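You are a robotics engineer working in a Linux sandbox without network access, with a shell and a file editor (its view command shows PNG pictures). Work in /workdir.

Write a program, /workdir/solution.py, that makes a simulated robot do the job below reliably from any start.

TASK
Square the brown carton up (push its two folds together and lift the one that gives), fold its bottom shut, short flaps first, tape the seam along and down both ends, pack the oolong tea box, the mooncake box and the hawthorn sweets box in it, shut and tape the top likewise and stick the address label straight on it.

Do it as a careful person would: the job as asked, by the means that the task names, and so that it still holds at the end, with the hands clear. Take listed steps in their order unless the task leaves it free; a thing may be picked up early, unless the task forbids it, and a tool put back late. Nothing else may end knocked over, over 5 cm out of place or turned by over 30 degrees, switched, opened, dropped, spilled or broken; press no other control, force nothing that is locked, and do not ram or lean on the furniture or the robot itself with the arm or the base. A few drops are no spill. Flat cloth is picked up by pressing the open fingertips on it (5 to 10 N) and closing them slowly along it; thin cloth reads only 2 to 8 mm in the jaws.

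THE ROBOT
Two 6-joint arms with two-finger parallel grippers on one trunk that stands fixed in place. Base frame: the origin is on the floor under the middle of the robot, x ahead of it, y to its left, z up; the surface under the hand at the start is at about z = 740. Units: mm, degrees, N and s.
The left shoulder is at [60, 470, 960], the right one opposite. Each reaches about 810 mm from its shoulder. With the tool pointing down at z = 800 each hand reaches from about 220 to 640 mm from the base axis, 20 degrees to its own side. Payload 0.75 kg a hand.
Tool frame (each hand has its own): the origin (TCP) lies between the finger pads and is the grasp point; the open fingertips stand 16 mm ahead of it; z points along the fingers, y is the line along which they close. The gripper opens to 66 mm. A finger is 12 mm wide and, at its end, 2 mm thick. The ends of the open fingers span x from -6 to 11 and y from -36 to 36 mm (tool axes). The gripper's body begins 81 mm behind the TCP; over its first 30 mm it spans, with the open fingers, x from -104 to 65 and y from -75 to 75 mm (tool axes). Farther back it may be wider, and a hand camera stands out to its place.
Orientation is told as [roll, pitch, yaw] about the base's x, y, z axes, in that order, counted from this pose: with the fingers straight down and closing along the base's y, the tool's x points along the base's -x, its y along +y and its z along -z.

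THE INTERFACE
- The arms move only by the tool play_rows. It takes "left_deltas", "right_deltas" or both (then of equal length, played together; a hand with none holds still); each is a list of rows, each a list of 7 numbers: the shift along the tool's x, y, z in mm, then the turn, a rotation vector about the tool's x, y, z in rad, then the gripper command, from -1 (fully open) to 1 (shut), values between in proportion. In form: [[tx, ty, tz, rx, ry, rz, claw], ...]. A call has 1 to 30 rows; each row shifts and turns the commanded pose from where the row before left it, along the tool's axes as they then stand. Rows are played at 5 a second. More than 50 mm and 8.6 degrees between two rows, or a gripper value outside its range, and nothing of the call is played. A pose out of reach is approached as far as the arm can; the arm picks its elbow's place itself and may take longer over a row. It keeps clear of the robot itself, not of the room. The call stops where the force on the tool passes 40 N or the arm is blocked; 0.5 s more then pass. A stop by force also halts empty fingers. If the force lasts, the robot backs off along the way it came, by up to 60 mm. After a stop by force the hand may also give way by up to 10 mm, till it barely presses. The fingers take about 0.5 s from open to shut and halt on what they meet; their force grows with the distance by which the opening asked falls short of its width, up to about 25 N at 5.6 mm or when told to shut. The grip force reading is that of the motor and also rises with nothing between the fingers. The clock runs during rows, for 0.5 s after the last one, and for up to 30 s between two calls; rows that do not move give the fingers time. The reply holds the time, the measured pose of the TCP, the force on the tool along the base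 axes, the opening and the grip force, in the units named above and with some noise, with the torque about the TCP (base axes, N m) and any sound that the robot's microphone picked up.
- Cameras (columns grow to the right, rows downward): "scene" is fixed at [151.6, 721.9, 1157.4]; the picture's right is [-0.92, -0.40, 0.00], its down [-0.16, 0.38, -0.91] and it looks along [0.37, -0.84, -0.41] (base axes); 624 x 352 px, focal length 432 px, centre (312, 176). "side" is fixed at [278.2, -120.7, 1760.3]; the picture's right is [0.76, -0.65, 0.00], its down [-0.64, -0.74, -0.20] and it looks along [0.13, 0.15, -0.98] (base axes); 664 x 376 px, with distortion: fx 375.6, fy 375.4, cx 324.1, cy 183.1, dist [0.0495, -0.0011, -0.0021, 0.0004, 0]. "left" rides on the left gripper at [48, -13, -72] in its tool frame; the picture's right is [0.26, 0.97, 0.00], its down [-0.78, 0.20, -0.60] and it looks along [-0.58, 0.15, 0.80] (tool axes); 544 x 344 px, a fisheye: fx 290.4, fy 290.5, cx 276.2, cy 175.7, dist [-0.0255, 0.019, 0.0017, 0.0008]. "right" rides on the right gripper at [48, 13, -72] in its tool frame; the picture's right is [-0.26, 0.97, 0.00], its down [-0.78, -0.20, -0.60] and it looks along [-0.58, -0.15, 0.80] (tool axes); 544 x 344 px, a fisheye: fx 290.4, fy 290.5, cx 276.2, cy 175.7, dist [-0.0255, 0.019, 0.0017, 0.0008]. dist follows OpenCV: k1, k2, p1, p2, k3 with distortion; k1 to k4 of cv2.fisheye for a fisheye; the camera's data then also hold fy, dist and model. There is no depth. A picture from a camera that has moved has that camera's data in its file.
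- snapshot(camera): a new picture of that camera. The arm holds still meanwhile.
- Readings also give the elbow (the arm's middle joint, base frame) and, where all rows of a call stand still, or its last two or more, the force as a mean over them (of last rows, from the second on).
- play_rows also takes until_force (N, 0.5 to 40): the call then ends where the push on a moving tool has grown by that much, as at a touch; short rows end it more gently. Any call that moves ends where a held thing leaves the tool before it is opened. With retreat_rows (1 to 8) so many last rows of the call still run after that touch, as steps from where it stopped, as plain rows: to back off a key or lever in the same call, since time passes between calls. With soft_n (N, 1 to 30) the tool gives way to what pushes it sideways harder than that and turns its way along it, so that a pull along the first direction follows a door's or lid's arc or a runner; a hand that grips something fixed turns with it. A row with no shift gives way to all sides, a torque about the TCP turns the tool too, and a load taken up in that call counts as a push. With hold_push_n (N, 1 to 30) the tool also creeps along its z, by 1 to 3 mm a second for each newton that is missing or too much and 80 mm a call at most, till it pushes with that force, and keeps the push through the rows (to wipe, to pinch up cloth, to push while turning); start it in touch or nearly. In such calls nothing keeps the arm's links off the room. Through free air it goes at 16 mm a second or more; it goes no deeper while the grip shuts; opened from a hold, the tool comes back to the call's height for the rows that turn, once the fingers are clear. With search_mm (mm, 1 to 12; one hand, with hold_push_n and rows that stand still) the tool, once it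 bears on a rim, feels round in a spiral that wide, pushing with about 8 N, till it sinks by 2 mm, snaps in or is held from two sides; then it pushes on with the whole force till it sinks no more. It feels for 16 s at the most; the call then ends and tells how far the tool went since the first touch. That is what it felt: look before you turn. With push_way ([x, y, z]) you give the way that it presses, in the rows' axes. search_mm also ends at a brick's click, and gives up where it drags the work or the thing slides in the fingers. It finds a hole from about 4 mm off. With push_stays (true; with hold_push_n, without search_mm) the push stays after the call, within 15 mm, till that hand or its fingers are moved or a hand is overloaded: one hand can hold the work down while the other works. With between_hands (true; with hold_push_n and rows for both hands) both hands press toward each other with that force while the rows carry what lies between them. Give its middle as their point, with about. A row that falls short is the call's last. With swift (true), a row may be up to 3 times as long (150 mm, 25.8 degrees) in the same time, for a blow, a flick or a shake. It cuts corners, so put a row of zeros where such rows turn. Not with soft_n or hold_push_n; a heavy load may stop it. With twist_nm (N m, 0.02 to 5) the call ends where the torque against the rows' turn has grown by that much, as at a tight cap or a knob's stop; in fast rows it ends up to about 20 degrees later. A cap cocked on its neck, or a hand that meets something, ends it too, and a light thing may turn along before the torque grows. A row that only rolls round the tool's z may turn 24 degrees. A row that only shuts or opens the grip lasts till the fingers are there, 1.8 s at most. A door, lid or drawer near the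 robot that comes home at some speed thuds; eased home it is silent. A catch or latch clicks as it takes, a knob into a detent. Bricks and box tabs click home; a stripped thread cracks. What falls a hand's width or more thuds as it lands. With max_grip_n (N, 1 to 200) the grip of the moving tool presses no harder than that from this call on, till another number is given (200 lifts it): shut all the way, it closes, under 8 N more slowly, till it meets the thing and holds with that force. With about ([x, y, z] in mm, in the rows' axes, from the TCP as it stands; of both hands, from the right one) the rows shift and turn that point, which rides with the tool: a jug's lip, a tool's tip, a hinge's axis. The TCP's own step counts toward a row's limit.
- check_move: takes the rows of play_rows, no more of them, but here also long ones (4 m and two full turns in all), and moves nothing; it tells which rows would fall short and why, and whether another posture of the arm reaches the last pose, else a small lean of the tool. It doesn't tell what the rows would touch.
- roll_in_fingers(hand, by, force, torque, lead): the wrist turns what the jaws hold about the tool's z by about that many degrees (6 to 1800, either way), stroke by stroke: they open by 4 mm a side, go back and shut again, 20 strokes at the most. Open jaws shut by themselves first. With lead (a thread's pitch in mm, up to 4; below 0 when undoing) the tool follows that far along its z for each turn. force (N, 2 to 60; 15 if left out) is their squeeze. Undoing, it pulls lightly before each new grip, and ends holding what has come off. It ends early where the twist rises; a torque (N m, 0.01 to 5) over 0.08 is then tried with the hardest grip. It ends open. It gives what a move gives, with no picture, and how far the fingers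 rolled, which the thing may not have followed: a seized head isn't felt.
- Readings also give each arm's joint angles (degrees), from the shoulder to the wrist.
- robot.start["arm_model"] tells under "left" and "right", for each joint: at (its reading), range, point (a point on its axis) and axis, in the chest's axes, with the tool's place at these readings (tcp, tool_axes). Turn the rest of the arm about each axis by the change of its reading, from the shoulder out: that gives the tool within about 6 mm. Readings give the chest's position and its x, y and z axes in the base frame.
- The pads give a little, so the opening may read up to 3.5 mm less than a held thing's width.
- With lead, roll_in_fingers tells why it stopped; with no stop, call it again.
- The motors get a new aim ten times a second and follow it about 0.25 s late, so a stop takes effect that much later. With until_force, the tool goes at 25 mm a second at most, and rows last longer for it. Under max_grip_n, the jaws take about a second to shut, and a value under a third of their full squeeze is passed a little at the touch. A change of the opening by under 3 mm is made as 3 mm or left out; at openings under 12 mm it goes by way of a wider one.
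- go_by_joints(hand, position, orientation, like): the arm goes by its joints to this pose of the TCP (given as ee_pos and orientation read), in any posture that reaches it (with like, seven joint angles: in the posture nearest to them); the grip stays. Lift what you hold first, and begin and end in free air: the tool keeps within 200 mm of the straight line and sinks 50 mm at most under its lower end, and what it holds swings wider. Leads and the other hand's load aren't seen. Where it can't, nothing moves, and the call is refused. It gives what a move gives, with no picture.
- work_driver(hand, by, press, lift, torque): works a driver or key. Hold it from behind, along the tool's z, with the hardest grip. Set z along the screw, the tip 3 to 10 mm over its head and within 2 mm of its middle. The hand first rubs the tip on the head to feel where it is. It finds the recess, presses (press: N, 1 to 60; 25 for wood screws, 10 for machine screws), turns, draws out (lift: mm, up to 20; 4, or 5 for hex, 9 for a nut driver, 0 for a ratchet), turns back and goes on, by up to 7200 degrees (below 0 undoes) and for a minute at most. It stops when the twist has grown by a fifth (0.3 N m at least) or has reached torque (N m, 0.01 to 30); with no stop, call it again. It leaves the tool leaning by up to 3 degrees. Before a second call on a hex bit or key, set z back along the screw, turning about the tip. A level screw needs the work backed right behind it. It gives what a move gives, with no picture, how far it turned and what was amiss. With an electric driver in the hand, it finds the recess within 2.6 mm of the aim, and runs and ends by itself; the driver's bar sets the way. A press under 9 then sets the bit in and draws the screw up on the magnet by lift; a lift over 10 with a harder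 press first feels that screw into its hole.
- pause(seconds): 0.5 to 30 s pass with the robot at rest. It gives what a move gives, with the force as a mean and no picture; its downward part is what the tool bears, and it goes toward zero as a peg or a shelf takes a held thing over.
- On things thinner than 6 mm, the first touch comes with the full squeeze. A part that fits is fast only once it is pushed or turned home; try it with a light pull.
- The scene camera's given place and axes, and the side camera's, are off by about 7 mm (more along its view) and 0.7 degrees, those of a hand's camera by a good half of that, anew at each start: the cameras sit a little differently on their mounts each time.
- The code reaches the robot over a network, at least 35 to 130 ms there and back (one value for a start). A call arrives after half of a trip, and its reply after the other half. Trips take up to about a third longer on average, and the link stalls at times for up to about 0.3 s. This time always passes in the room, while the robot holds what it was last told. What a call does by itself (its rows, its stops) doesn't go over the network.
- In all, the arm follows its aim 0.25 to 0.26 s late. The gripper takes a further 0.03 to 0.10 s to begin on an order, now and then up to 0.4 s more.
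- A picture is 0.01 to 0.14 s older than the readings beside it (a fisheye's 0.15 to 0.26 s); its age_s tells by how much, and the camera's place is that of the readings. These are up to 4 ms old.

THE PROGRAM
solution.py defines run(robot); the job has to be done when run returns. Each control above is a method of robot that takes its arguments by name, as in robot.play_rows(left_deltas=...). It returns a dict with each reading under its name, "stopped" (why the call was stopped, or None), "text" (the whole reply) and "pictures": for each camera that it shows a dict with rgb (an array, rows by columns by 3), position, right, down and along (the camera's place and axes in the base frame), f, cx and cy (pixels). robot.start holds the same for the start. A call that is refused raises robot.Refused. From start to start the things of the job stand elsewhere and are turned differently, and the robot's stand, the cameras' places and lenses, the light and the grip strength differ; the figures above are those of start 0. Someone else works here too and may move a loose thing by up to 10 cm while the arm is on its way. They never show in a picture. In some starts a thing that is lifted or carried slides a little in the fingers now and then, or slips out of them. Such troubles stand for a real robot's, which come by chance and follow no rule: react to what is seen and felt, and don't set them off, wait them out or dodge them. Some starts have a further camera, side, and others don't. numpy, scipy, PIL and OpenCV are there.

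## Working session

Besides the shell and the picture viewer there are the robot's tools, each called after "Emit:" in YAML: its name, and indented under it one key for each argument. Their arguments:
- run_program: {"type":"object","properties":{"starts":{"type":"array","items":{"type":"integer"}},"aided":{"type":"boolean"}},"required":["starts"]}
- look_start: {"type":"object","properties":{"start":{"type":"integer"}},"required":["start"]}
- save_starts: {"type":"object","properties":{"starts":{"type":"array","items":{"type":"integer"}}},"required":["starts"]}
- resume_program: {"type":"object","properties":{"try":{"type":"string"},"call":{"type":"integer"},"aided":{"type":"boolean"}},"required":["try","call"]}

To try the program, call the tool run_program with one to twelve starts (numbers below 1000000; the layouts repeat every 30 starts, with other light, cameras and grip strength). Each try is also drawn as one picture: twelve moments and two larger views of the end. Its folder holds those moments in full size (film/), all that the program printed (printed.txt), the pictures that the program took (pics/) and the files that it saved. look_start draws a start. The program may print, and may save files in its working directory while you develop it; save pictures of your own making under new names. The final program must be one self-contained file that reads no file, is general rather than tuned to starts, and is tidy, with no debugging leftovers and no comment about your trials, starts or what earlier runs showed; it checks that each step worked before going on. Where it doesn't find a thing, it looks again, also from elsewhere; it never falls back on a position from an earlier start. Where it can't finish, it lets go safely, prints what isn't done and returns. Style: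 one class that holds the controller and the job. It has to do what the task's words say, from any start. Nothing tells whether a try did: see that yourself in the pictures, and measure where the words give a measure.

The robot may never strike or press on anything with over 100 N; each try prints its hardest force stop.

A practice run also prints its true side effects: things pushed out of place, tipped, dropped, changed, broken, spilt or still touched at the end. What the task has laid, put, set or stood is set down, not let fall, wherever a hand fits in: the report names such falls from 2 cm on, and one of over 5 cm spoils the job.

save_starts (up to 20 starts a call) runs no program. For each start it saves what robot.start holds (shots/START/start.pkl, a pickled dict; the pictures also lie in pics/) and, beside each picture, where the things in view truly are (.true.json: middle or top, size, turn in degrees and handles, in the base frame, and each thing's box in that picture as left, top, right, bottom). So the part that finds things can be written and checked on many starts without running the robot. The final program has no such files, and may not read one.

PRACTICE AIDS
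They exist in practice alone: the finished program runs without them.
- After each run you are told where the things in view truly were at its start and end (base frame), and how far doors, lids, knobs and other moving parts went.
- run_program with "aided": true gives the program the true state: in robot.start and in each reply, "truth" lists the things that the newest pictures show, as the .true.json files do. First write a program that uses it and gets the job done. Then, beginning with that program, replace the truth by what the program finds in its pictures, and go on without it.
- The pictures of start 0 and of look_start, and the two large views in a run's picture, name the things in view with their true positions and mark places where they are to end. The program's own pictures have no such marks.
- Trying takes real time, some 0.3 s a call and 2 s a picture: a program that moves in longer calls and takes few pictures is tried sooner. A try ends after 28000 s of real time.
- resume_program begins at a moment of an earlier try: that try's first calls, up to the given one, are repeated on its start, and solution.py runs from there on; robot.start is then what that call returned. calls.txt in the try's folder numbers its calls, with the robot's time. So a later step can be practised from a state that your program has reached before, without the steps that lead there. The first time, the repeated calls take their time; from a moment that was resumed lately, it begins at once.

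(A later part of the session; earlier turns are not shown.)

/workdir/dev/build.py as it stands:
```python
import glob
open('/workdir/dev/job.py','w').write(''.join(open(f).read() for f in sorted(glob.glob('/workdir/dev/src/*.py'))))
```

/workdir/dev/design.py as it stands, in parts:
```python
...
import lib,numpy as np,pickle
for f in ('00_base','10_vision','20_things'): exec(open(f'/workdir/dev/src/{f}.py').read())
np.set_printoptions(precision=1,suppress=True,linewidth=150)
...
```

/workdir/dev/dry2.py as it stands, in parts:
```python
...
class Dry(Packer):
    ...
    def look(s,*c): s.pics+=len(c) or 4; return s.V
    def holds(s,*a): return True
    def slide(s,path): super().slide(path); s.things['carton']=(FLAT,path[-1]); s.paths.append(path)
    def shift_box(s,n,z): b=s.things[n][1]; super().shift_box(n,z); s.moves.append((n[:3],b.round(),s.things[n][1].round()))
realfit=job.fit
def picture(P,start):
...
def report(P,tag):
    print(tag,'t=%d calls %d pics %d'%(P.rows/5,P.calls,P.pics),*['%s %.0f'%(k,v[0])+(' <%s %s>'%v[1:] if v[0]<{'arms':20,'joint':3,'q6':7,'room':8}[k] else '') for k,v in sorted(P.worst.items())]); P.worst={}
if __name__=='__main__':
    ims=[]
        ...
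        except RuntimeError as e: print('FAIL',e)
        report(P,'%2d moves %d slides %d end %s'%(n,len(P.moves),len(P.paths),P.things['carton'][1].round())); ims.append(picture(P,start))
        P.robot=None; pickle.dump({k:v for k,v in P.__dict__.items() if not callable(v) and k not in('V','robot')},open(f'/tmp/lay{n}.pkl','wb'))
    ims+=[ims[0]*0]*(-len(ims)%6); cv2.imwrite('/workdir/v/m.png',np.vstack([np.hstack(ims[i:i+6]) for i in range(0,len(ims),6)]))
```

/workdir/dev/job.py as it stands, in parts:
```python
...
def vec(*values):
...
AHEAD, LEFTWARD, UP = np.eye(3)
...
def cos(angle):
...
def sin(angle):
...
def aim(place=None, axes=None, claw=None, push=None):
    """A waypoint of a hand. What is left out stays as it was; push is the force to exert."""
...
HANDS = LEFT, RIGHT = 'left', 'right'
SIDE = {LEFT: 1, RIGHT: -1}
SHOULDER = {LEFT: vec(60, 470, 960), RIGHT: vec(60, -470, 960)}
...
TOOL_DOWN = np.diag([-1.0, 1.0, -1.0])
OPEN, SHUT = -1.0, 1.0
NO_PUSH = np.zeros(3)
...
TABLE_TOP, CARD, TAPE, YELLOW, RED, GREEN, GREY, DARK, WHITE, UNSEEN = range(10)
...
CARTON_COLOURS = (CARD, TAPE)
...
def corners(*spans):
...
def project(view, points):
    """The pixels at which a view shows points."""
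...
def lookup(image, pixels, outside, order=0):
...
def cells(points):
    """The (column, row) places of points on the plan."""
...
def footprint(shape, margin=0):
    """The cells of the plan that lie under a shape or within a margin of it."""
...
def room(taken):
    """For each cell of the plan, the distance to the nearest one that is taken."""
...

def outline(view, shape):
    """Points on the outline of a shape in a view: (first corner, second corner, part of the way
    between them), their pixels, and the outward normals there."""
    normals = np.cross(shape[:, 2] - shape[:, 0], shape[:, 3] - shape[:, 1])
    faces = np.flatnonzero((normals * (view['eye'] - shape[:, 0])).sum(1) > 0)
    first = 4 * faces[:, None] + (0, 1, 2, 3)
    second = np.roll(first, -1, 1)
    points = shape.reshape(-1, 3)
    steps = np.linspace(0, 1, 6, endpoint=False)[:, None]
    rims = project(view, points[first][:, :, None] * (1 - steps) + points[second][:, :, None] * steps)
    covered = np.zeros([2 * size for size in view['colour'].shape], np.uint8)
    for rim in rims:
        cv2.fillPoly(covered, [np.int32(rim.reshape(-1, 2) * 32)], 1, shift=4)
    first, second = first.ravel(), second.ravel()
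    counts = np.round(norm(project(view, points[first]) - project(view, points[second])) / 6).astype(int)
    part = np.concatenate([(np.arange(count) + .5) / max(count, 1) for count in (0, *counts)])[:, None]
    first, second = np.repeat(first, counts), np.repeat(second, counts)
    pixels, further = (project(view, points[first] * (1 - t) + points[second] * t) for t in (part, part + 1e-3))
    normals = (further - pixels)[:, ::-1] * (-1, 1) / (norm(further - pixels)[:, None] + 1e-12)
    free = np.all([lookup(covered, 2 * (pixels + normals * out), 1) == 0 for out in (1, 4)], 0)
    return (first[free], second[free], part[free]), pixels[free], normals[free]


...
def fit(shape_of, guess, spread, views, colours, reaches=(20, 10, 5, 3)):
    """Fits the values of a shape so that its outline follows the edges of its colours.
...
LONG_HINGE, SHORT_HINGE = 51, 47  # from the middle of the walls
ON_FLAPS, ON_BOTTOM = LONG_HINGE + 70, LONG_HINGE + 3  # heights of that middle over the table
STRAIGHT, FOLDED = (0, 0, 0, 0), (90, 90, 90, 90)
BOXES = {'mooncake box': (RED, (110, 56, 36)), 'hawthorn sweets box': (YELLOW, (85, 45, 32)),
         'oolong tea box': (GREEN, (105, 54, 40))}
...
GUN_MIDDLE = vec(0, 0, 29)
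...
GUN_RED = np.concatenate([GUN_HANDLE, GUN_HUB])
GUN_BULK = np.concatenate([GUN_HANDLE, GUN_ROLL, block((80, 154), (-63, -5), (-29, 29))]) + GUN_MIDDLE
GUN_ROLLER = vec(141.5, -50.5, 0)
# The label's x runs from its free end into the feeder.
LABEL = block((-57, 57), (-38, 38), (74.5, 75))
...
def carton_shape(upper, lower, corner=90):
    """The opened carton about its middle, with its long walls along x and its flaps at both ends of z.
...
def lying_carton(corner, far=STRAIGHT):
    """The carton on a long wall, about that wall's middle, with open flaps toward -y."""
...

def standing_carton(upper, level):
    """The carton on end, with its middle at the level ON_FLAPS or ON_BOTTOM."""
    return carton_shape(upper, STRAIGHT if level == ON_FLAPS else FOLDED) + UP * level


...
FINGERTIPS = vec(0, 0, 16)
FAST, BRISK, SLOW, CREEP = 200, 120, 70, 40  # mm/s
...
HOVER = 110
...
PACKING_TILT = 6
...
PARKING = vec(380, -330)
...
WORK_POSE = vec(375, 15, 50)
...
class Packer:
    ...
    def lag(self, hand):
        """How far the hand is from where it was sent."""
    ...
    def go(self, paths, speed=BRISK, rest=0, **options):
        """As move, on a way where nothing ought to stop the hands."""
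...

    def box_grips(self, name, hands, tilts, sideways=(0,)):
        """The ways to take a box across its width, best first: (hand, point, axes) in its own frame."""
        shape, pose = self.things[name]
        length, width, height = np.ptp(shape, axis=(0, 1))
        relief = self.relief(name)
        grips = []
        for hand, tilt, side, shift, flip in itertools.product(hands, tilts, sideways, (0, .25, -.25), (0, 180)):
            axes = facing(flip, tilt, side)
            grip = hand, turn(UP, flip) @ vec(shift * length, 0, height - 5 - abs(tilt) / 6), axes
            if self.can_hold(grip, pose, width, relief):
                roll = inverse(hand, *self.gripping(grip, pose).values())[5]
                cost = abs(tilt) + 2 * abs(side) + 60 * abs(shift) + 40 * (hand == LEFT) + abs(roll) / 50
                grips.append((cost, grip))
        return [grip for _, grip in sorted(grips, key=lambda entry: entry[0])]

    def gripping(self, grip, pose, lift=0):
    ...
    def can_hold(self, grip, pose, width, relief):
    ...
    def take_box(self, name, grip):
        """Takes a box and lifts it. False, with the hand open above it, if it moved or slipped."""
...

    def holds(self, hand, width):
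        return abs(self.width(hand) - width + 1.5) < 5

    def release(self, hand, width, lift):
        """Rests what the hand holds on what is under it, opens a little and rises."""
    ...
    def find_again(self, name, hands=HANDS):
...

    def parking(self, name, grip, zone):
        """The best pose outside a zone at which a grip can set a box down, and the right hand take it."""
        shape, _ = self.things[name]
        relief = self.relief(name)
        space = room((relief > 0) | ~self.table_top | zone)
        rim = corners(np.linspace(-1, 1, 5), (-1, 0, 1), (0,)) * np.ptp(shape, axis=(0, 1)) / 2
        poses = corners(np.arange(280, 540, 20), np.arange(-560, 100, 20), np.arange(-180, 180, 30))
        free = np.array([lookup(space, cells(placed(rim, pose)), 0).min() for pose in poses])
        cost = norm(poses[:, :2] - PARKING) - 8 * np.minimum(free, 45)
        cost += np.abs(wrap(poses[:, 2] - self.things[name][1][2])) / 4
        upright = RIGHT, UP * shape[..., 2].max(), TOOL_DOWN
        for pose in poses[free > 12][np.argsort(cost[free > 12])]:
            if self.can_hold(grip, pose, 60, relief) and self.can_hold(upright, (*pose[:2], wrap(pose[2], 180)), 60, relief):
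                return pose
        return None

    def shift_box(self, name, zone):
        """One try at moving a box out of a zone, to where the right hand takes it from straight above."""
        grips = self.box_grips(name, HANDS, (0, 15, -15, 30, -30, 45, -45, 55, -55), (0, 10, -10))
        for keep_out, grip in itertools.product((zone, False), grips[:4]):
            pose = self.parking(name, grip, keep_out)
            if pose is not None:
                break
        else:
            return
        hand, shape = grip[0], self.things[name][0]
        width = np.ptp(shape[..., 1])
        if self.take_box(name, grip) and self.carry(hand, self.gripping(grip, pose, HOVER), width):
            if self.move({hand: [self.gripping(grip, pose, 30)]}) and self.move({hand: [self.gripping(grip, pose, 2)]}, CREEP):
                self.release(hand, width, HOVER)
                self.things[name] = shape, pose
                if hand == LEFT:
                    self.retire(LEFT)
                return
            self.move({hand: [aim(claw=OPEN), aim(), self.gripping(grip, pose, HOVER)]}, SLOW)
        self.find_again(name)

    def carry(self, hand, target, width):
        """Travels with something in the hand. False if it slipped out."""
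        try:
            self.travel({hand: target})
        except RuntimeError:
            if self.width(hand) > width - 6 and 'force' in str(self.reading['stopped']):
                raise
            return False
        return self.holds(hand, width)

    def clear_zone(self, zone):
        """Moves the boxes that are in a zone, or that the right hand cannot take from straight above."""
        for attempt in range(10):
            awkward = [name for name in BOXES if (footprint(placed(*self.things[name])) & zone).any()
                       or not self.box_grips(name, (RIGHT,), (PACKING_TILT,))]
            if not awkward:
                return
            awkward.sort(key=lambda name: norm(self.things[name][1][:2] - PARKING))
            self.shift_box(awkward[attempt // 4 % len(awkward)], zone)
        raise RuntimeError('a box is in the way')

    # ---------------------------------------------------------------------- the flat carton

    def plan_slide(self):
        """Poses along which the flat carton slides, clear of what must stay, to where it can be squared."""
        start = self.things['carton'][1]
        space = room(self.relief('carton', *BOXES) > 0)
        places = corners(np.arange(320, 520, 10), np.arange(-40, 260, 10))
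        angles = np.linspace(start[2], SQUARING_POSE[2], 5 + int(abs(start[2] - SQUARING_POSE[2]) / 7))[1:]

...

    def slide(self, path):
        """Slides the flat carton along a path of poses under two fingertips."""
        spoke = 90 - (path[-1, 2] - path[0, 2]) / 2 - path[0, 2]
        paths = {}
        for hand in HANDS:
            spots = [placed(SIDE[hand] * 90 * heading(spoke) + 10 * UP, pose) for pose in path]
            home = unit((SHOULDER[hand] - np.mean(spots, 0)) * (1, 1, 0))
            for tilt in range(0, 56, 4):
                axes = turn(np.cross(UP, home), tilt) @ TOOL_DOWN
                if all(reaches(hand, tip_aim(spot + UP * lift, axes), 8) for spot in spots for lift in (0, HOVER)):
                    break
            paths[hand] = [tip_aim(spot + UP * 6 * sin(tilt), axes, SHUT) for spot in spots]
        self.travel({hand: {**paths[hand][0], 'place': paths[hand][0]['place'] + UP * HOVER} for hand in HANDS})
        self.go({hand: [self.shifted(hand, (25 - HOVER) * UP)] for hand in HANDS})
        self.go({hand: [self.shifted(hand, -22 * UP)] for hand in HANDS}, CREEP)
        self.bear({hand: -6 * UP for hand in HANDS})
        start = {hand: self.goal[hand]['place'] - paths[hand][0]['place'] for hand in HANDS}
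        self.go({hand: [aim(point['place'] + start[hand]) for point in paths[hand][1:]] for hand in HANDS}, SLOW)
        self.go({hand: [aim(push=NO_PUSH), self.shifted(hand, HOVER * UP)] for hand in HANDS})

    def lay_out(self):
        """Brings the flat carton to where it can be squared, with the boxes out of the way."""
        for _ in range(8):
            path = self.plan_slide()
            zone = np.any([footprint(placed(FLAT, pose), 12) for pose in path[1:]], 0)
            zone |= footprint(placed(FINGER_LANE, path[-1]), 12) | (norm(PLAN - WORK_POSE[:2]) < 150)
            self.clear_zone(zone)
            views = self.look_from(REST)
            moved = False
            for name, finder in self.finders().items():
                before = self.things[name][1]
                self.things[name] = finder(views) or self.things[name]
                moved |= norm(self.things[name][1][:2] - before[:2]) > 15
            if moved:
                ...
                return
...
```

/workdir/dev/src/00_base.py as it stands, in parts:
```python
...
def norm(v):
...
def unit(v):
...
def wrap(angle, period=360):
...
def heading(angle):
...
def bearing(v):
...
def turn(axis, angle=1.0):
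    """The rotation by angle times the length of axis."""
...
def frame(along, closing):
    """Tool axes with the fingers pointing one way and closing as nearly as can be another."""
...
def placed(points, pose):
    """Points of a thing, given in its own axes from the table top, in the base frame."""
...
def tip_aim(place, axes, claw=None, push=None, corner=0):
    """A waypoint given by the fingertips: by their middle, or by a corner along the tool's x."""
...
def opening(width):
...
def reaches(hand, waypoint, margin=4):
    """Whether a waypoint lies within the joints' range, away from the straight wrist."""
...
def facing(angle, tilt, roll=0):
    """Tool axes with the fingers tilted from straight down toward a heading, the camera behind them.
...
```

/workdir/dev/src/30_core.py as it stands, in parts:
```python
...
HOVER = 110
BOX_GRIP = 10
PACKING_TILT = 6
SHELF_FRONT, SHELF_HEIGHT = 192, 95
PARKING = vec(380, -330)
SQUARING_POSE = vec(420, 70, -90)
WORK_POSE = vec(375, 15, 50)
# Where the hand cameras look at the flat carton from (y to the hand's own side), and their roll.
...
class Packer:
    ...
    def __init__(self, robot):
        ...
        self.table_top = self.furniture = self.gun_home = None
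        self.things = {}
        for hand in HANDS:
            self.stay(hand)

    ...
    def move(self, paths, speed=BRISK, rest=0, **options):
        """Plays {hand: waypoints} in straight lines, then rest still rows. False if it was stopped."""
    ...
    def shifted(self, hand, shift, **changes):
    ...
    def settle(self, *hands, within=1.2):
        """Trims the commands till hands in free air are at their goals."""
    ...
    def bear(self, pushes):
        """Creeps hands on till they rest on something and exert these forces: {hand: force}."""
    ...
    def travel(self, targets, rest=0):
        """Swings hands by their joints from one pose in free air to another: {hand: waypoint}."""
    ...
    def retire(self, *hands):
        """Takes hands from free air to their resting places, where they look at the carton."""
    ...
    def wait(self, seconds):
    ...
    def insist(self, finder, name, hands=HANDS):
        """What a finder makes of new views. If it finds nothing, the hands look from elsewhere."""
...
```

```bash
cd /workdir; python3 - <<'E'
def sub(f,a,b,n=1):
    s=open(f).read(); assert a in s,(f,a); open(f,'w').write(s.replace(a,b,n))
B,V,T,C,TB=[f'dev/src/{n}.py' for n in('00_base','10_vision','20_things','30_core','40_table')]
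s=open(TB).read()
i=s.index('    def parking(self'); j=s.index('    def shift_box(')
s=s[:i]+'''    def parking(self, name, grip, zone):
        """The best pose outside a zone at which a grip can set a box down and an upright one take it."""
        hand, shape = grip[0], self.things[name][0]
        relief = self.relief(name)
        space = room((relief > 0) | ~self.table_top | zone)
        rim = corners(np.linspace(-1, 1, 5), (-1, 0, 1), (0,)) * np.ptp(shape, axis=(0, 1)) / 2
        poses = corners(np.arange(280, 560, 20), np.arange(100, 580, 20) * SIDE[hand], np.arange(-180, 180, 30))
        free = np.array([lookup(space, cells(placed(rim, pose)), 0).min() for pose in poses])
        cost = norm(poses[:, :2] - PARKING[hand]) - 8 * np.minimum(free, 45)
        cost += np.abs(wrap(poses[:, 2] - self.things[name][1][2])) / 4
        upright = [(hand, UP * (shape[..., 2].max() - 2), facing(flip, PACKING_TILT)) for flip in (0, 180)]
        for pose in poses[free > 12][np.argsort(cost[free > 12])]:
            if self.can_hold(grip, pose, 60, relief) and any(self.can_hold(way, pose, 60, relief) for way in upright):
                return pose
        return None

    def shift_box(self, name, zone):
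        """One try at moving a box out of a zone, to where a hand takes it from straight above."""
        grips = self.box_grips(name, (0, 15, -15, 30, -30, 45, -45), (0, 10, -10))
        if not grips:
            return self.draw_box(name)
        for keep_out, grip in itertools.product((zone, False), grips[:4]):
            pose = self.parking(name, grip, keep_out)
            if pose is not None:
                break
        else:
            raise RuntimeError(f'there is no room to set the {name} down')
        hand, shape = grip[0], self.things[name][0]
        width = np.ptp(shape[..., 1])
        if self.take_box(name, grip) and self.carry(hand, self.gripping(grip, pose, HOVER), width):
            if self.move({hand: [self.gripping(grip, pose, 30)]}) and self.move({hand: [self.gripping(grip, pose, 2)]}, CREEP):
                self.release(hand, width, HOVER)
                self.things[name] = shape, pose
                if hand == LEFT:
                    self.retire(LEFT)
                return
            self.move({hand: [aim(claw=OPEN), aim(), self.gripping(grip, pose, HOVER)]}, SLOW)
        self.find_again(name)

    def draw_box(self, name):
        """Draws a box that no grip reaches toward the nearer shoulder, under a fingertip."""
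        shape, pose = self.things[name]
        top = placed(UP * shape[..., 2].max(), pose)
        hand = min(HANDS, key=lambda hand: norm(SHOULDER[hand] - top))
        space = room(self.relief(name) > 12)
        rim = placed(shape, pose).reshape(-1, 3)
        shifts = {veer: 60 * heading(bearing(SHOULDER[hand] - top) + veer) for veer in range(-75, 76, 15)}
        veer = max(shifts, key=lambda veer: min(15, lookup(space, cells(rim + shifts[veer]), 0).min()) - abs(veer) / 10)
        self.drag({hand: [top, top + shifts[veer]]}, 4)
        self.find_again(name)

    def drag(self, tracks, force):
        """Presses shut fingertips on the first points of {hand: points} and draws them along the rest."""
        paths = {}
        for hand, points in tracks.items():
            home = unit((SHOULDER[hand] - np.mean(points, 0)) * (1, 1, 0))
            for tilt in range(0, 53, 4):
                axes = turn(np.cross(UP, home), tilt) @ TOOL_DOWN
                if all(reaches(hand, tip_aim(point + UP * lift, axes), 6) for point in points for lift in (0, 80)):
                    break
            paths[hand] = [tip_aim(point + UP * 6 * sin(tilt), axes)['place'] for point in points], axes
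        self.travel({hand: aim(places[0] + 80 * UP, axes, SHUT) for hand, (places, axes) in paths.items()})
        self.go({hand: [self.shifted(hand, -60 * UP)] for hand in paths})
        self.go({hand: [self.shifted(hand, -17 * UP)] for hand in paths}, CREEP)
        self.bear({hand: -force * UP for hand in paths})
        self.go({hand: [self.shifted(hand, place - places[0]) for place in places[1:]]
                 for hand, (places, _) in paths.items()}, SLOW)
        self.go({hand: [aim(push=NO_PUSH), self.shifted(hand, 80 * UP)] for hand in paths})

'''+s[s.index('    def carry(self'):]
i=s.index('    def clear_zone('); j=s.index('    # ---------------------------------------------------------------------- the flat carton')
s=s[:i]+'''    def clear_zone(self, zone):
        """Moves the boxes out of a zone."""
        for attempt in range(12):
            inside = [name for name in BOXES if (footprint(placed(*self.things[name])) & zone).any()]
            if not inside:
                return
            inside.sort(key=lambda name: norm(self.things[name][1][:2] - PARKING[RIGHT]))
            self.shift_box(inside[attempt // 4 % len(inside)], zone)
        raise RuntimeError('a box is in the way')

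'''+s[j:]
i=s.index('    def slide(self'); j=s.index('    def lay_out(')
s=s[:i]+'''    def slide(self, path):
        """Slides the flat carton along a path of poses under two fingertips."""
        spots = corners(np.arange(-150, 151, 10), np.arange(-100, 101, 10), (10,))
        tracks = np.stack([placed(spots, pose) for pose in path], 1)
        costs = {hand: norm(tracks[..., :2] - (380, 100 * SIDE[hand])).max(1) for hand in HANDS}
        apart = (tracks[:, None, :, 1] - tracks[None, :, :, 1]).min(2)
        cost = costs[LEFT][:, None] + 2 * costs[RIGHT] + 20 * np.maximum(0, 175 - apart)
        self.drag(dict(zip(HANDS, tracks[list(np.unravel_index(cost.argmin(), cost.shape))])), 6)

'''+s[j:]
s=s.replace("def box_grips(self, name, hands, tilts, sideways=(0,)):","def box_grips(self, name, tilts, sideways=(0,)):").replace("itertools.product(hands, tilts","itertools.product(HANDS, tilts")
s=s.replace("height - 5 - abs(tilt) / 6","height - 2 - abs(tilt) / 5").replace("WORK_POSE[:2]) < 150)","WORK_POSE[:2]) < 200)").replace("40 * (hand == LEFT)","60 * (hand == LEFT)")
open(TB,'w').write(s)
sub(C,"PARKING = vec(380, -330)","PARKING = {LEFT: vec(420, 300), RIGHT: vec(380, -330)}")
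sub(C,"WORK_POSE = vec(375, 15, 50)","LYING_POSE = vec(390, 50, 80)\nSTANDING_POSE = vec(370, 70, 80)\nWORK_POSE = vec(375, 15, 50)")
sub(C,"        self.things = {}\n","        self.things = {}\n        self.level = self.gun_grip = None\n")
sub(V,'''def outline(view, shape):''','''def search_near(views, shape, pose, colours):
    """The pose near a given one at which the views show the corners of a shape in its colours."""
    points = np.unique(shape.reshape(-1, 3).round(-1), axis=0) * (.9, .9, .95)
    shifts = corners(np.arange(-140, 141, 14), np.arange(-140, 141, 14), (0,))
    best = None, -np.inf
    for angle in pose[2] + np.arange(-48, 49, 12):
        spots = placed(points, (*pose[:2], angle)) + shifts[:, None]
        seen = np.concatenate([lookup(view['colour'], project(view, spots), DARK) for view in views], 1)
        score = np.isin(seen, colours).sum(1) + (seen == DARK).sum(1) / 2
        if score.max() > best[1]:
            best = vec(*pose[:2] + shifts[score.argmax(), :2], angle, *pose[3:]), score.max()
    return best[0]


def outline(view, shape):''')
sub(T,'''def standing_carton(upper, level):
    """The carton on end, with its middle at the level ON_FLAPS or ON_BOTTOM."""
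    return carton_shape(upper, STRAIGHT if level == ON_FLAPS else FOLDED) + UP * level
''','''def standing_carton(level, upper):
    """The carton on end, with its middle at the level ON_FLAPS or ON_BOTTOM."""
    return carton_shape(upper, STRAIGHT if level == ON_FLAPS else FOLDED) + UP * level


def gun_axes(lean):
    """The axes of the gun on its roller, travelling along x with its handle leaning that way."""
    return turn(LEFTWARD, lean) @ np.column_stack([-UP, -AHEAD, LEFTWARD])
''')
sub(T,'''GUN_ROLLER = vec(141.5, -50.5, 0)
''','''GUN_ROLLER, ROLLER_RADIUS = vec(141.5, -50.5, 0), 10
GUN_HOLD, HANDLE_WIDTH = vec(-55, -19, -7), 23
''')
E
cat > dev/src/50_carton.py <<'E'
    # -------------------------------------------------------------------- the opened carton

    def find_carton(self, form, guesses, spread, hands=HANDS):
        """Finds the opened carton, whose shape is form(*angles), from guesses (x, y, heading, *angles)."""
        def finder(views):
            found = []
            for moved, guess in itertools.product((False, True), guesses):
                if moved:
                    guess = search_near(views, form(*guess[3:]), guess, CARTON_COLOURS)
                found.append(fit(lambda v: placed(form(*v[3:]), v), guess, (15, 15, 8, *spread), views, CARTON_COLOURS))
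                if found[-1][1] > .7:
                    break
            values, support = max(found, key=lambda entry: entry[1])
            return (form(*values[3:]), values) if support > .5 else None

        self.things['carton'] = self.insist(finder, 'carton', hands)
        return self.things['carton'][1]

    def find_standing(self, *flaps, near=None):
        """Finds the standing carton. flaps are guesses of its upper flaps' angles."""
        near = self.things['carton'][1] if near is None else near
        return self.find_carton(lambda *upper: standing_carton(self.level, upper),
                                [vec(*near[:3], *upper) for upper in flaps or [near[3:]]], (10, 10, 10, 10))

    def square(self):
        """Opens the flat carton into a tube with square corners."""
        corner = 0
        for tilts in [(14, 40), (11, 35), (17, 44)] * 2:
            if corner < 8:
                self.lay_out()
                flat = self.things['carton'][1]
                pose = vec(*placed(-70 * AHEAD, flat)[:2], flat[2], 0)
            self.raise_walls(pose, *tilts)
            pose = self.find_carton(lying_carton, [vec(*pose[:3], angle) for angle in (90, 2, 65, 35)], (10,))
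            corner = pose[3]
            if corner > 83:
                return
            if corner < 8:
                self.find_again('carton')
        raise RuntimeError('the carton does not stay square')

    def raise_walls(self, pose, left_tilt, right_tilt):
        """Pushes the two folds together and swings the one that gives up, well past the square."""
        across, start = heading(pose[2]), pose[3]

        def fingers(angle, gap=0, lift=0, squeeze=0, torque=0, weight=0):
            spoke = across * cos(angle) + UP * sin(angle)
            fold = placed(vec(100, 0, 3), pose) + (140 + gap) * spoke + UP * (5 * cos(angle) + lift)
            push = -squeeze * spoke + torque * (UP * cos(angle) - across * sin(angle))
            tilt = np.interp(angle, (30, 80), (left_tilt, 33))
            return {LEFT: tip_aim(placed(vec(-100 - gap - 3 * sin(angle), 0, 12 * sin(tilt) + lift), pose),
                                  facing(pose[2], tilt), opening(20), -push * (1, 1, 0) - 3 * UP * (lift == 0), -1),
                    RIGHT: tip_aim(fold, facing(pose[2] + 180, min(right_tilt, 56 - angle / 6)), opening(20),
                                   push - UP * weight, -1)}

        def both(*stages):
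            return {hand: [stage[hand] for stage in stages] for hand in HANDS}

        def swing(*angles):
            return both(*(fingers(angle, 0, 0, np.interp(angle, (20, 60, 90), (22, 13, 9)), 5) for angle in angles))

        self.travel(fingers(start, 14, 100))
        self.go(both(fingers(start, 14, 15)), rest=1)
        self.settle(*HANDS, within=2)
        self.go(both(fingers(start, 14, weight=3), fingers(start, squeeze=6, weight=3),
                     fingers(start, squeeze=22 if start < 20 else 12, weight=2)), CREEP, rest=1)
        raised = self.move(swing(start + 6, start + 14, start + 22), CREEP, rest=1) and norm(self.lag(RIGHT)) < 22
        if raised and self.move(swing(*np.linspace(min(start + 30, 100), 100, 8)), SLOW):
            self.go({LEFT: [self.shifted(LEFT, 30 * UP - 35 * across, push=NO_PUSH),
                            self.shifted(LEFT, 160 * UP - 90 * across)]})
            self.move({RIGHT: [fingers(angle, torque=2, weight=angle / 2.5 - 36)[RIGHT] for angle in (110, 120, 128, 135)]}, SLOW)
            self.wait(14)
            self.move({RIGHT: [fingers(angle, weight=angle / 5 - 19)[RIGHT] for angle in (125, 115, 105, 95)]
                       + [fingers(88, 25)[RIGHT], fingers(80, 70)[RIGHT]]}, SLOW)
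        else:
            self.move({hand: [self.shifted(hand, 15 * UP - 30 * SIDE[hand] * across, push=NO_PUSH),
                              self.shifted(hand, 120 * UP - 60 * SIDE[hand] * across)] for hand in HANDS}, SLOW)

    def stand_up(self, level):
        """Pinches the upper flap of the lying carton and sets the carton on its far end."""
        pose = self.things['carton'][1]
        start = vec(*placed(70 * cos(pose[3]) * AHEAD, pose)[:2], wrap(pose[2] + 180))
        skew = np.clip(55 - start[2], -30, 30)
        grip = frame(vec(sin(skew), 0, -cos(skew)), -LEFTWARD)

        def holding(tipped, lead=0, lift=0, back=0, claw=None):
            spot = STANDING_POSE + (start - STANDING_POSE) * tipped / 90
            middle = placed(UP * (level * cos(tipped) + 73 * sin(tipped) + lift), spot)
            axes = turn(UP, spot[2]) @ turn(AHEAD, lead - tipped) @ grip
            flap = turn(UP, spot[2]) @ turn(AHEAD, -tipped) @ vec(0, -71.5, LONG_HINGE + 24)
            return aim(middle + flap - back * axes[:, 2] * (1, 1, tipped < 45), axes, claw)

        self.travel({LEFT: holding(90, 30, 90, 100, OPEN)})
        self.go({LEFT: [holding(90, 24, 12, 95), holding(90, 18, 5, 45)]})
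        self.go({LEFT: [holding(90, 10, 2)]}, SLOW, rest=1)
        self.settle(LEFT, within=2)
        self.go({LEFT: [aim(claw=SHUT)]}, rest=5, max_grip_n=200)
        if self.holds(LEFT, 4, 2) and self.move({LEFT: [holding(tipped, 0, 30) for tipped in range(75, -1, -15)]}):
            self.move({LEFT: [holding(0, 2, -1)]}, CREEP, rest=1)
        self.go({LEFT: [aim(claw=opening(36))]}, rest=2)
        self.go({LEFT: [self.shifted(LEFT, -95 * self.goal[LEFT]['axes'][:, 2])]})
        self.level = level
        self.find_standing(STRAIGHT, near=STANDING_POSE)

    def at_flap(self, wall, angle, radius, gap, along=0):
        """A point gap outside an upper flap that stands at an angle, and the flap's outward normal.

        wall is the outward direction of the flap's wall in the carton's axes.
        """
        pose = self.things['carton'][1]
        half, hinge = (100, SHORT_HINGE) if wall[0] else (70, LONG_HINGE)
        normal = wall * cos(angle) + UP * sin(angle)
        point = wall * (half - radius * sin(angle)) + UP * (self.level + hinge + radius * cos(angle))
        point = point + gap * normal + along * (LEFTWARD if wall[0] else AHEAD)
        return placed(point, pose), turn(UP, pose[2]) @ normal

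    def place_carton(self):
        """Pinches the near flap of the standing carton and moves the carton to the work place."""
        for _ in range(4):
            shape, pose = self.things['carton']
            if norm(pose[:2] - WORK_POSE[:2]) < 18 and abs(pose[2] - WORK_POSE[2]) < 7:
                return
            axes = turn(UP, pose[2]) @ turn(AHEAD, pose[5]) @ facing(180, 0)
            place, _ = self.at_flap(LEFTWARD, pose[5], 35, 1.5)
            self.travel({LEFT: aim(place - 110 * axes[:, 2], axes, opening(50))})
            self.go({LEFT: [aim(place - 60 * axes[:, 2])]})
            self.go({LEFT: [aim(place)]}, SLOW, rest=1)
            self.go({LEFT: [aim(claw=SHUT)]}, rest=5, max_grip_n=200)
            if self.holds(LEFT, 4, 2):
                swing = turn(UP, WORK_POSE[2] - pose[2])
                end = placed(0 * UP, WORK_POSE) + swing @ (place - placed(0 * UP, pose))
                self.move({LEFT: [aim(place + 6 * UP), aim(end + 6 * UP, swing @ axes), aim(end)]}, SLOW, rest=1)
            self.go({LEFT: [aim(claw=opening(30))]}, rest=2)
            self.go({LEFT: [self.shifted(LEFT, -90 * self.goal[LEFT]['axes'][:, 2])]})
            self.find_standing(near=vec(*WORK_POSE, *pose[3:]))
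        raise RuntimeError('the carton does not come into place')

    def fold_short_flaps(self, hold):
        """Folds both short flaps in as far as they go and holds them there, so that they stay level."""
        angle_of = self.things['carton'][1][2]

        def finger(hand, angle, radius=50, gap=5, force=0):
            tilt = np.interp(angle, (80, 125), (25, 11))
            place, normal = self.at_flap(SIDE[hand] * AHEAD, angle, radius, gap, -20)
            axes = turn(UP, angle_of) @ turn(LEFTWARD, tilt * SIDE[hand]) @ facing(-90, 12)
            return tip_aim(place, axes, SHUT, -force * normal)

        self.travel({hand: finger(hand, 0, 130, 40) for hand in HANDS})
        self.go({hand: [finger(hand, 0, 48, 25)] for hand in HANDS})
        self.go({hand: [finger(hand, 0, 48), *(finger(hand, angle, force=7) for angle in range(13, 144, 13))]
                 for hand in HANDS}, SLOW, rest=1)
        self.go({hand: [finger(hand, 146, force=11)] for hand in HANDS}, SLOW)
        self.wait(hold)
        self.go({hand: [finger(hand, 130), finger(hand, 105), finger(hand, 80), finger(hand, 30, 110)]
                 for hand in HANDS})

    def fold_long_flaps(self):
        """Folds both long flaps shut and leaves the right hand holding them down astride the seam."""
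        pose = self.things['carton'][1]
        start = {LEFT: pose[5], RIGHT: pose[3]}
        axes = {LEFT: facing(pose[2] - 90, 45), RIGHT: facing(pose[2] + 40, 45)}

        def finger(hand, angle, radius=52, gap=0, force=0):
            gap += 8 + np.interp(angle, (-60, -20, 0), (8, 0, 0))
            place, normal = self.at_flap(SIDE[hand] * LEFTWARD, angle, radius, gap, 65)
            return tip_aim(place, axes[hand], SHUT, -force * normal)

        self.travel({hand: finger(hand, start[hand], 120, 75) for hand in HANDS})
        self.go({hand: [finger(hand, start[hand], gap=25)] for hand in HANDS})
        self.go({hand: [finger(hand, start[hand]),
                        *(finger(hand, angle, force=9) for angle in np.linspace(start[hand], 90, 11)[1:])]
                 for hand in HANDS}, SLOW, rest=1)
        self.bear({hand: -9 * UP for hand in HANDS})
        if max(self.pose(hand)[0][2] - finger(hand, 90)['place'][2] for hand in HANDS) > 9:
            raise RuntimeError('the long flaps do not lie flat')
        self.go({RIGHT: [{**self.astride(50, 3), 'claw': opening(width)} for width in (15, 30, 50)]}, CREEP, rest=1)
        self.go({RIGHT: [self.astride(50, 15)]}, CREEP, rest=1)
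        self.go({LEFT: [self.shifted(LEFT, 100 * UP + 60 * heading(pose[2] + 90), push=NO_PUSH)]})

    def astride(self, along, force, lift=0):
        """The waypoint of the right hand with a fingertip on each side of the seam."""
        pose = self.things['carton'][1]
        return tip_aim(placed(vec(along, 0, self.level + ON_BOTTOM + lift), pose), facing(pose[2] + 40, 45),
                       opening(50), -force * UP, 1)

    def turn_over(self):
        """Squeezes the carton between its short walls and lays it down with its open end toward the robot."""
        start = self.things['carton'][1][:3]

        def palm(hand, tipped, lift=0, gap=0, force=0):
            spot = start + (LYING_POSE - start) * tipped / 90
            middle = placed(UP * (ON_FLAPS * cos(tipped) + 73 * sin(tipped) + lift), spot)
            body = turn(UP, spot[2]) @ turn(AHEAD, tipped)
            axes = body @ turn(AHEAD, -40) @ facing(90 + 90 * SIDE[hand], 40)
            place = middle + body @ vec((103 + gap) * SIDE[hand], 0, 15)
            return tip_aim(place, axes, OPEN, -force * SIDE[hand] * body[:, 0], -1)

        self.travel({hand: palm(hand, 0, 100, 40) for hand in HANDS})
        self.go({hand: [palm(hand, 0, 0, 15)] for hand in HANDS})
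        self.go({hand: [palm(hand, 0), palm(hand, 0, force=10)] for hand in HANDS}, CREEP, rest=1)
        self.move({hand: [palm(hand, tipped, 25, force=10) for tipped in range(0, 91, 15)] for hand in HANDS}, SLOW)
        self.move({hand: [palm(hand, 90, force=10)] for hand in HANDS}, CREEP, rest=1)
        self.go({hand: [palm(hand, 90, gap=25), palm(hand, 90, 120, 50)] for hand in HANDS})
        self.find_carton(lambda corner: lying_carton(corner, FOLDED), [vec(*LYING_POSE[:2], LYING_POSE[2] - 180, 90)], (2,))
        self.stand_up(ON_BOTTOM)

    def spread_flaps(self):
        """Bends both long flaps outward, so that a hand fits into the carton."""
        angle_of = self.things['carton'][1][2]

        def finger(hand, angle, radius=52, gap=0, force=0):
            gap += np.interp(angle, (-20, 0), (4, 9))
            place, normal = self.at_flap(SIDE[hand] * LEFTWARD, angle, radius, -gap)
            axes = facing(angle_of + 90 + 90 * SIDE[hand], 32, np.interp(angle, (-100, -40), (-18, 0)))
            return tip_aim(place, axes, SHUT, force * normal)

        self.travel({hand: finger(hand, 0, 130, 10) for hand in HANDS})
        self.go({hand: [finger(hand, 0, gap=10)] for hand in HANDS}, SLOW)
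        self.go({hand: [finger(hand, 0), *(finger(hand, angle, force=9) for angle in range(-12, -121, -12))]
                 for hand in HANDS}, SLOW, rest=1)
        self.wait(5)
        self.go({hand: [finger(hand, -100), finger(hand, -75), finger(hand, -50), finger(hand, -35, 130)]
                 for hand in HANDS})
        self.find_standing((-55, 0, -55, 0))

E
cat > dev/src/60_tape.py <<'E'
    # --------------------------------------------------------------------------------- tape

    def gun_grasp(self, pose, lift=0):
        return aim(placed(GUN_MIDDLE + GUN_HOLD + UP * lift, pose), facing(pose[2], 35))

    def take_gun(self):
        """Takes the gun by its handle with the left hand and lifts it."""
        for _ in range(5):
            self.find_again('gun', (LEFT,))
            pose = self.things['gun'][1]
            self.travel({LEFT: {**self.gun_grasp(pose, HOVER), 'claw': opening(54)}}, rest=2)
            seen, support = fit(lambda v: placed(GUN_RED + GUN_MIDDLE, v), pose, (10, 10, 5), self.look(LEFT), (RED,))
            if support < .5 or norm(seen - pose) > 20:
                continue
            self.go({LEFT: [self.gun_grasp(seen, 45)]}, rest=1)
            self.settle(LEFT)
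            if self.move({LEFT: [self.gun_grasp(seen)]}, CREEP, rest=1) and self.lag(LEFT)[2] < 6:
                self.settle(LEFT)
                self.move({LEFT: [aim(claw=SHUT)]}, rest=5, max_grip_n=200)
                if self.holds(LEFT, HANDLE_WIDTH) and self.move({LEFT: [self.gun_grasp(seen, 260)]}):
                    axes = facing(0, 35).T
                    self.gun_grip = -axes @ GUN_HOLD, axes
                    return
            self.move({LEFT: [aim(claw=opening(54)), aim(), self.gun_grasp(seen, HOVER)]}, SLOW)
        raise RuntimeError('the tape gun cannot be taken')

    def gauge_gun(self):
        """Measures how the gun sits in the hand."""
        place, axes = self.pose(LEFT)
        offset, seat = self.gun_grip

        def seated(values):
            turned = turn(values[3:]) @ seat
            return offset + values[:3] + (seat - turned) @ GUN_HOLD, turned

        def shape_of(values):
            middle, turned = seated(values)
            return place + (middle + GUN_RED @ turned.T) @ axes.T

        values, support = fit(shape_of, np.zeros(6), (3, 1.5, 3, 2, 5, 2), self.look(LEFT, *self.fixed_cameras), (RED,))
        self.gun_grip = seated(values)
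        self.contact[LEFT] = self.gun_grip[0] + self.gun_grip[1] @ GUN_ROLLER
        return support > .4

    def rolling(self, along, height, lean, push=NO_PUSH):
        """The waypoint that has the roller's middle at a place in the plane of the seam, from the top."""
        pose = self.things['carton'][1]
        offset, seat = self.gun_grip
        axes = turn(UP, pose[2]) @ gun_axes(lean) @ seat.T
        roller = placed(vec(along, 0, self.level + ON_BOTTOM + height), pose)
        return aim(roller - axes @ (offset + seat @ GUN_ROLLER), axes, push=turn(UP, pose[2]) @ push)

    def lay_tape(self):
        """Rolls one strip up the near end, along the seam and down the far end, and tears it off."""
        def pressing(along, height, slope, lean):
            """At a point of the carton's outline whose normal is slope degrees past the vertical."""
            normal = vec(sin(slope), 0, cos(slope))
            force = np.interp(abs(slope), (0, 90), (TOP_PRESS, END_PRESS))
            return self.rolling(along + ROLLER_RADIUS * normal[0], height + ROLLER_RADIUS * normal[2], lean, -force * normal)

        self.go({LEFT: [self.rolling(-150, 70, 0)]}, rest=2)
        self.gauge_gun()
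        self.go({LEFT: [self.rolling(-135, -TAPE_DROP, -10)]}, rest=1)
        self.settle(LEFT, within=2)
        self.go({LEFT: [self.rolling(-113, -TAPE_DROP, -10), pressing(-103, -TAPE_DROP, -90, -10), aim(),
                        pressing(-103, 0, -90, -5), pressing(-103, 0, -60, 0), pressing(-103, 0, -30, 5),
                        pressing(-103, 0, 0, 10), pressing(-70, 0, 0, 12)]}, CREEP, rest=1)
        self.go({RIGHT: [self.astride(50, 0, 20), self.shifted(RIGHT, vec(0, -150, 70), push=NO_PUSH)]})
        self.go({LEFT: [pressing(60, 0, 0, 20)]}, CREEP)
        self.go({RIGHT: [self.astride(-70, 0, 40), self.astride(-70, 0, 15)]})
        self.go({RIGHT: [self.astride(-70, 0), self.astride(-70, 15)]}, CREEP)
        self.go({LEFT: [pressing(103, 0, 0, 30), pressing(103, 0, 30, 42), pressing(103, 0, 60, 54),
                        pressing(103, 0, 90, 65), pressing(103, -TAPE_DROP, 90, 68)]}, CREEP, rest=1)
        self.go({LEFT: [self.rolling(135, -TAPE_DROP, 60), self.rolling(215, -TAPE_DROP + 20, 40)]}, SLOW)
        self.go({LEFT: [self.rolling(215, 60, 30)], RIGHT: [self.astride(-70, 0, 90)]})

    def return_gun(self):
        """Lays the gun down where it lay."""
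        offset, seat = self.gun_grip
        axes = turn(UP, self.gun_home[2]) @ seat.T
        place = placed(GUN_MIDDLE, self.gun_home) - axes @ offset
        self.contact[LEFT] = FINGERTIPS
        self.go({LEFT: [aim(place + 220 * UP, axes), aim(place + 35 * UP)]}, rest=1)
        self.settle(LEFT, within=2)
        self.move({LEFT: [aim(place + 2 * UP)]}, CREEP)
        self.gun_grip = None
        self.release(LEFT, HANDLE_WIDTH + 20, HOVER)

    def seal(self):
        """Folds the open end of the standing carton shut and tapes it."""
        self.place_carton()
        self.fold_short_flaps(20)
        pose = self.things['carton'][1]
        self.find_standing((pose[3], 86, pose[5], 86))
        self.fold_long_flaps()
        self.take_gun()
        self.lay_tape()
        self.return_gun()
        self.find_standing(FOLDED)

E
python3 - <<'E'
def sub(f,a,b,n=1):
    s=open(f).read(); assert a in s,(f,a); open(f,'w').write(s.replace(a,b,n))
B,V,T,C,TB=[f'/workdir/dev/src/{n}.py' for n in('00_base','10_vision','20_things','30_core','40_table')]
sub(C,"BOX_GRIP = 10\n","BOX_GRIP, TOP_PRESS, END_PRESS = 10, 12, 5\nTAPE_DROP = 64\n")
sub(TB,'''    def holds(self, hand, width):
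        return abs(self.width(hand) - width + 1.5) < 5''','''    def holds(self, hand, width, within=5):
        return abs(self.width(hand) - width + 1.3) < within''')
D='/workdir/dev/dry2.py'
sub(D,"    def holds(s,*a): return True\n","""    def holds(s,*a): return True
    def draw_box(s,n):
        d=s.drag; T={}; s.drag=lambda t,f:(T.update(t),d(t,f)); super().draw_box(n); del s.drag; t=list(T.values())[0]; s.things[n][1][:2]+=(t[1]-t[0])[:2]; s.moves.append('draw')
""")
sub(D,"report(P,'%2d moves %d slides %d end %s'%(n,len(P.moves),","report(P,'%2d moves %d%s slides %d end %s'%(n,len(P.moves),'D'*P.moves.count('draw'),")
sub(D,"s.moves.append((n[:3],b.round(),s.things[n][1].round()))","s.moves.append(n[:3])")
E
python3 dev/build.py; time python3 dev/dry2.py 0 1 5 6 9 10 20 29 25 7 2>&1 | cut -c1-260
```

```text
 0 moves 2 slides 2 end [420.  70. -90.] t=119 calls 54 pics 48 arms 30 joint 8 q6 28 room 43
FAIL the right hand does not reach [381. 106. 768.]
 1 moves 1 slides 0 end [543. 225.  -1.] t=72 calls 29 pics 30 arms 117 joint 3 q6 14 room 17
 5 moves 4D slides 1 end [410.  80. -90.] t=115 calls 53 pics 44 arms 34 joint 9 q6 22 room 39
 6 moves 1 slides 2 end [410. 100. -90.] t=97 calls 41 pics 46 arms 31 joint 9 q6 31 room 43
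FAIL the right hand does not reach [390. 108. 768.]
 9 moves 2 slides 0 end [480. 168.   9.] t=91 calls 42 pics 32 arms 109 joint 8 q6 10 room 2 <slide.drag ('r', 20, array([516., -49., 778.]))>
10 moves 1 slides 1 end [420.  70. -90.] t=80 calls 33 pics 38 arms 31 joint 14 q6 29 room 44
20 moves 1 slides 2 end [390. 100. -90.] t=95 calls 41 pics 46 arms 30 joint 13 q6 27 room 44
29 moves 2 slides 2 end [420.  80. -90.] t=117 calls 54 pics 48 arms 37 joint 8 q6 30 room 40
25 moves 1 slides 1 end [420.  80. -90.] t=82 calls 33 pics 38 arms 31 joint 18 q6 23 room 35
 7 moves 0 slides 1 end [420.  70. -90.] t=55 calls 20 pics 36 arms 41 joint 18 q6 19 room 44
real	0m22.912s
user	0m21.870s
sys	0m0.795s
```

```bash
cd /workdir; python3 - <<'E'
TB='dev/src/40_table.py'
s=open(TB).read()
i=s.index('    def drag(self'); j=s.index('    def carry(self')
s=s[:i]+'''    def drag(self, tracks, force):
        """Presses shut fingertips on the first points of {hand: points} and draws them along the rest."""
        def touching(hand, point):
            hinge = unit(np.cross(UP, SHOULDER[hand] - point))
            for tilt in range(0, 46, 3):
                waypoint = tip_aim(point + UP * 6 * sin(tilt), turn(hinge, tilt) @ TOOL_DOWN, SHUT)
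                if all(reaches(hand, aim(waypoint['place'] + UP * lift, waypoint['axes']), 6) for lift in (0, 80)):
                    break
            return waypoint

        paths = {hand: [touching(hand, point) for point in points] for hand, points in tracks.items()}
        self.travel({hand: {**path[0], 'place': path[0]['place'] + 80 * UP} for hand, path in paths.items()})
        self.go({hand: [self.shifted(hand, -60 * UP)] for hand in paths})
        self.go({hand: [self.shifted(hand, -17 * UP)] for hand in paths}, CREEP)
        self.bear({hand: -force * UP for hand in paths})
        self.go({hand: [self.shifted(hand, point['place'] - path[0]['place'], axes=point['axes']) for point in path[1:]]
                 for hand, path in paths.items()}, SLOW)
        self.go({hand: [aim(push=NO_PUSH), self.shifted(hand, 80 * UP)] for hand in paths})

'''+s[j:]
open(TB,'w').write(s)
E
python3 dev/build.py; time python3 dev/dry2.py 2>&1 | cut -c1-200 | awk '/FAIL|</{print; next} {n++} END{print n,"fine"}'
cat > dev/dry3.py <<'E'
"""dry run of the later steps"""
import sys; sys.path.insert(0,'/workdir/dev')
from dry2 import *
def load(n):
    job.fit=realfit; P=Dry(n); st=pickle.load(open(f'/tmp/lay{n}.pkl','rb')); P.__dict__.update(st); P.worst={}; P.rows=P.calls=P.pics=0
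    P.finders=lambda:{n:(lambda V,n=n:P.things[n]) for n in P.things}; job.fit=lambda f,g,*a,**k:(np.array(g,float),1.); P.lay_out=lambda:0
    return P
if __name__=='__main__':
  for n in map(int,sys.argv[1:]):
    P=load(n)
    for name,f in [('square',P.square),('stand',lambda:P.stand_up(ON_FLAPS)),('place',P.place_carton),('short',lambda:P.fold_short_flaps(20)),('look',lambda:P.find_standing((0,86,0,86))),('long',P.fold_long_flaps),('gun',P.take_gun),('tape',P.lay_tape),('return',P.return_gun),('look',lambda:P.find_standing(FOLDED)),('turn',P.turn_over),('place',P.place_carton),('spread',P.spread_flaps)]+([('pack',P.pack)] if hasattr(P,'pack') else [])+[('seal',P.seal)]+([('label',P.label)] if hasattr(P,'label') else []):
        try: f()
        except RuntimeError as e: print('FAIL',name,e,[x.lineno for x in traceback.extract_tb(sys.exc_info()[2])][1:-2]); break
        if len(sys.argv)==2 or any(v[0]<{'arms':20,'joint':3,'q6':7,'room':8}[k] for k,v in P.worst.items()): report(P,'%d %s'%(n,name))
        P.worst={}
E
python3 dev/dry3.py 7
```

```text
 1 moves 1 slides 2 end [420.  70. -90.] t=101 calls 41 pics 46 arms 30 joint 1 <slide.drag ('r', array([-54.,  69.,  41.,   0.,  25., -54.]))> q6 23 room 34
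17 moves 2 slides 1 end [420.  70. -90.] t=98 calls 46 pics 40 arms 31 joint 6 q6 21 room 8 <shift_box.take_box ('r', 14, array([ 535., -172.,  823.]))>
28 fine
FAIL square the right hand does not reach [420. 125. 848.] [1070]
real	1m5.766s
user	1m3.628s
sys	0m1.866s
```

```bash
cd /workdir; python3 - <<'E'
F='dev/src/50_carton.py'
s=open(F).read()
i=s.index('    def raise_walls('); j=s.index('    def stand_up(')
s=s[:i]+'''    def raise_walls(self, pose, left_tilt, right_tilt):
        """Pushes the two folds together, swings the one that gives up, and presses it well past the square."""
        across, start = heading(pose[2]), pose[3]

        def spoke(angle):
            return across * cos(angle) + UP * sin(angle)

        def fingers(angle, gap=0, lift=0, squeeze=0, swing=0, weight=0):
            push = swing * spoke(angle + 90) - squeeze * spoke(angle)
            tilts = np.interp(angle, (30, 80), (left_tilt, 33)), np.interp(angle, (30, 100), (right_tilt, 45))
            foot = placed(vec(-100 - gap - 3 * sin(angle), 0, 12 * sin(tilts[0]) + lift), pose)
            fold = placed(vec(100, 0, 3 + 5 * cos(angle) + lift), pose) + (140 + gap) * spoke(angle)
            return {LEFT: tip_aim(foot, facing(pose[2], tilts[0]), opening(20), -push * (1, 1, 0) - 3 * UP * (lift == 0), -1),
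                    RIGHT: tip_aim(fold, facing(pose[2] + 180, tilts[1]), opening(20), push - UP * weight, -1)}

        def both(*stages):
            return {hand: [stage[hand] for stage in stages] for hand in HANDS}

        def swinging(*angles):
            return both(*(fingers(angle, 0, 0, np.interp(angle, (20, 60, 90), (22, 13, 9)), 5) for angle in angles))

        def on_top(angle, weight=0, lift=0):
            return tip_aim(placed(vec(-65, 0, 6 + lift), pose) + 140 * spoke(angle), facing(pose[2], 20), None, -weight * UP, 1)

        self.travel(fingers(start, 14, 100))
        self.go(both(fingers(start, 14, 15)), rest=1)
        self.settle(*HANDS, within=2)
        self.go(both(fingers(start, 14, weight=3), fingers(start, squeeze=6, weight=3),
                     fingers(start, squeeze=22 if start < 20 else 12, weight=2)), CREEP, rest=1)
        raised = self.move(swinging(start + 6, start + 14, start + 22), CREEP, rest=1) and norm(self.lag(RIGHT)) < 22
        if raised and self.move(swinging(*np.linspace(min(start + 30, 104), 104, 9)), SLOW):
            self.go({LEFT: [self.shifted(LEFT, 25 * UP - 35 * across, push=NO_PUSH),
                            self.shifted(LEFT, 175 * UP - 75 * across), on_top(104, lift=25)]})
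            self.move({LEFT: [on_top(104), on_top(104, 12)]}, CREEP)
            self.go({RIGHT: [self.shifted(RIGHT, 100 * UP + 120 * across, push=NO_PUSH)]})
            self.move({LEFT: [on_top(angle, 15) for angle in (112, 120, 128, 135)]}, SLOW)
            self.wait(14)
            self.move({LEFT: [on_top(125, 8), on_top(112, 6), on_top(100, 3), on_top(92, lift=80)]}, SLOW)
        else:
            self.move({hand: [self.shifted(hand, 15 * UP - 30 * SIDE[hand] * across, push=NO_PUSH),
                              self.shifted(hand, 120 * UP - 60 * SIDE[hand] * across)] for hand in HANDS}, SLOW)

'''+s[j:]
open(F,'w').write(s)
E
python3 dev/build.py; python3 dev/dry3.py 7
```

```text
7 square t=43 calls 11 pics 4 arms 98 joint 27 q6 34 room -8 <square.raise_walls ('l', 48, array([420., 356., 790.]))>
7 stand t=63 calls 20 pics 8 arms 228 joint 23 q6 10 room 17
7 place t=77 calls 28 pics 12 arms 133 joint 29 q6 69 room 99
7 short t=111 calls 33 pics 12 arms 3 <fold_short_flaps (np.int64(30), np.int64(38))> joint 20 q6 50 room 99
7 look t=116 calls 34 pics 16 arms 50 joint 35 q6 64 room 99
7 long t=130 calls 41 pics 16 arms 4 <fold_long_flaps (np.int64(60), np.int64(62))> joint 8 q6 15 room 99
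7 gun t=145 calls 47 pics 21 arms 78 joint 26 q6 26 room 32
FAIL tape the left hand does not reach [ 292.  -18. 1144.] [1328]
```

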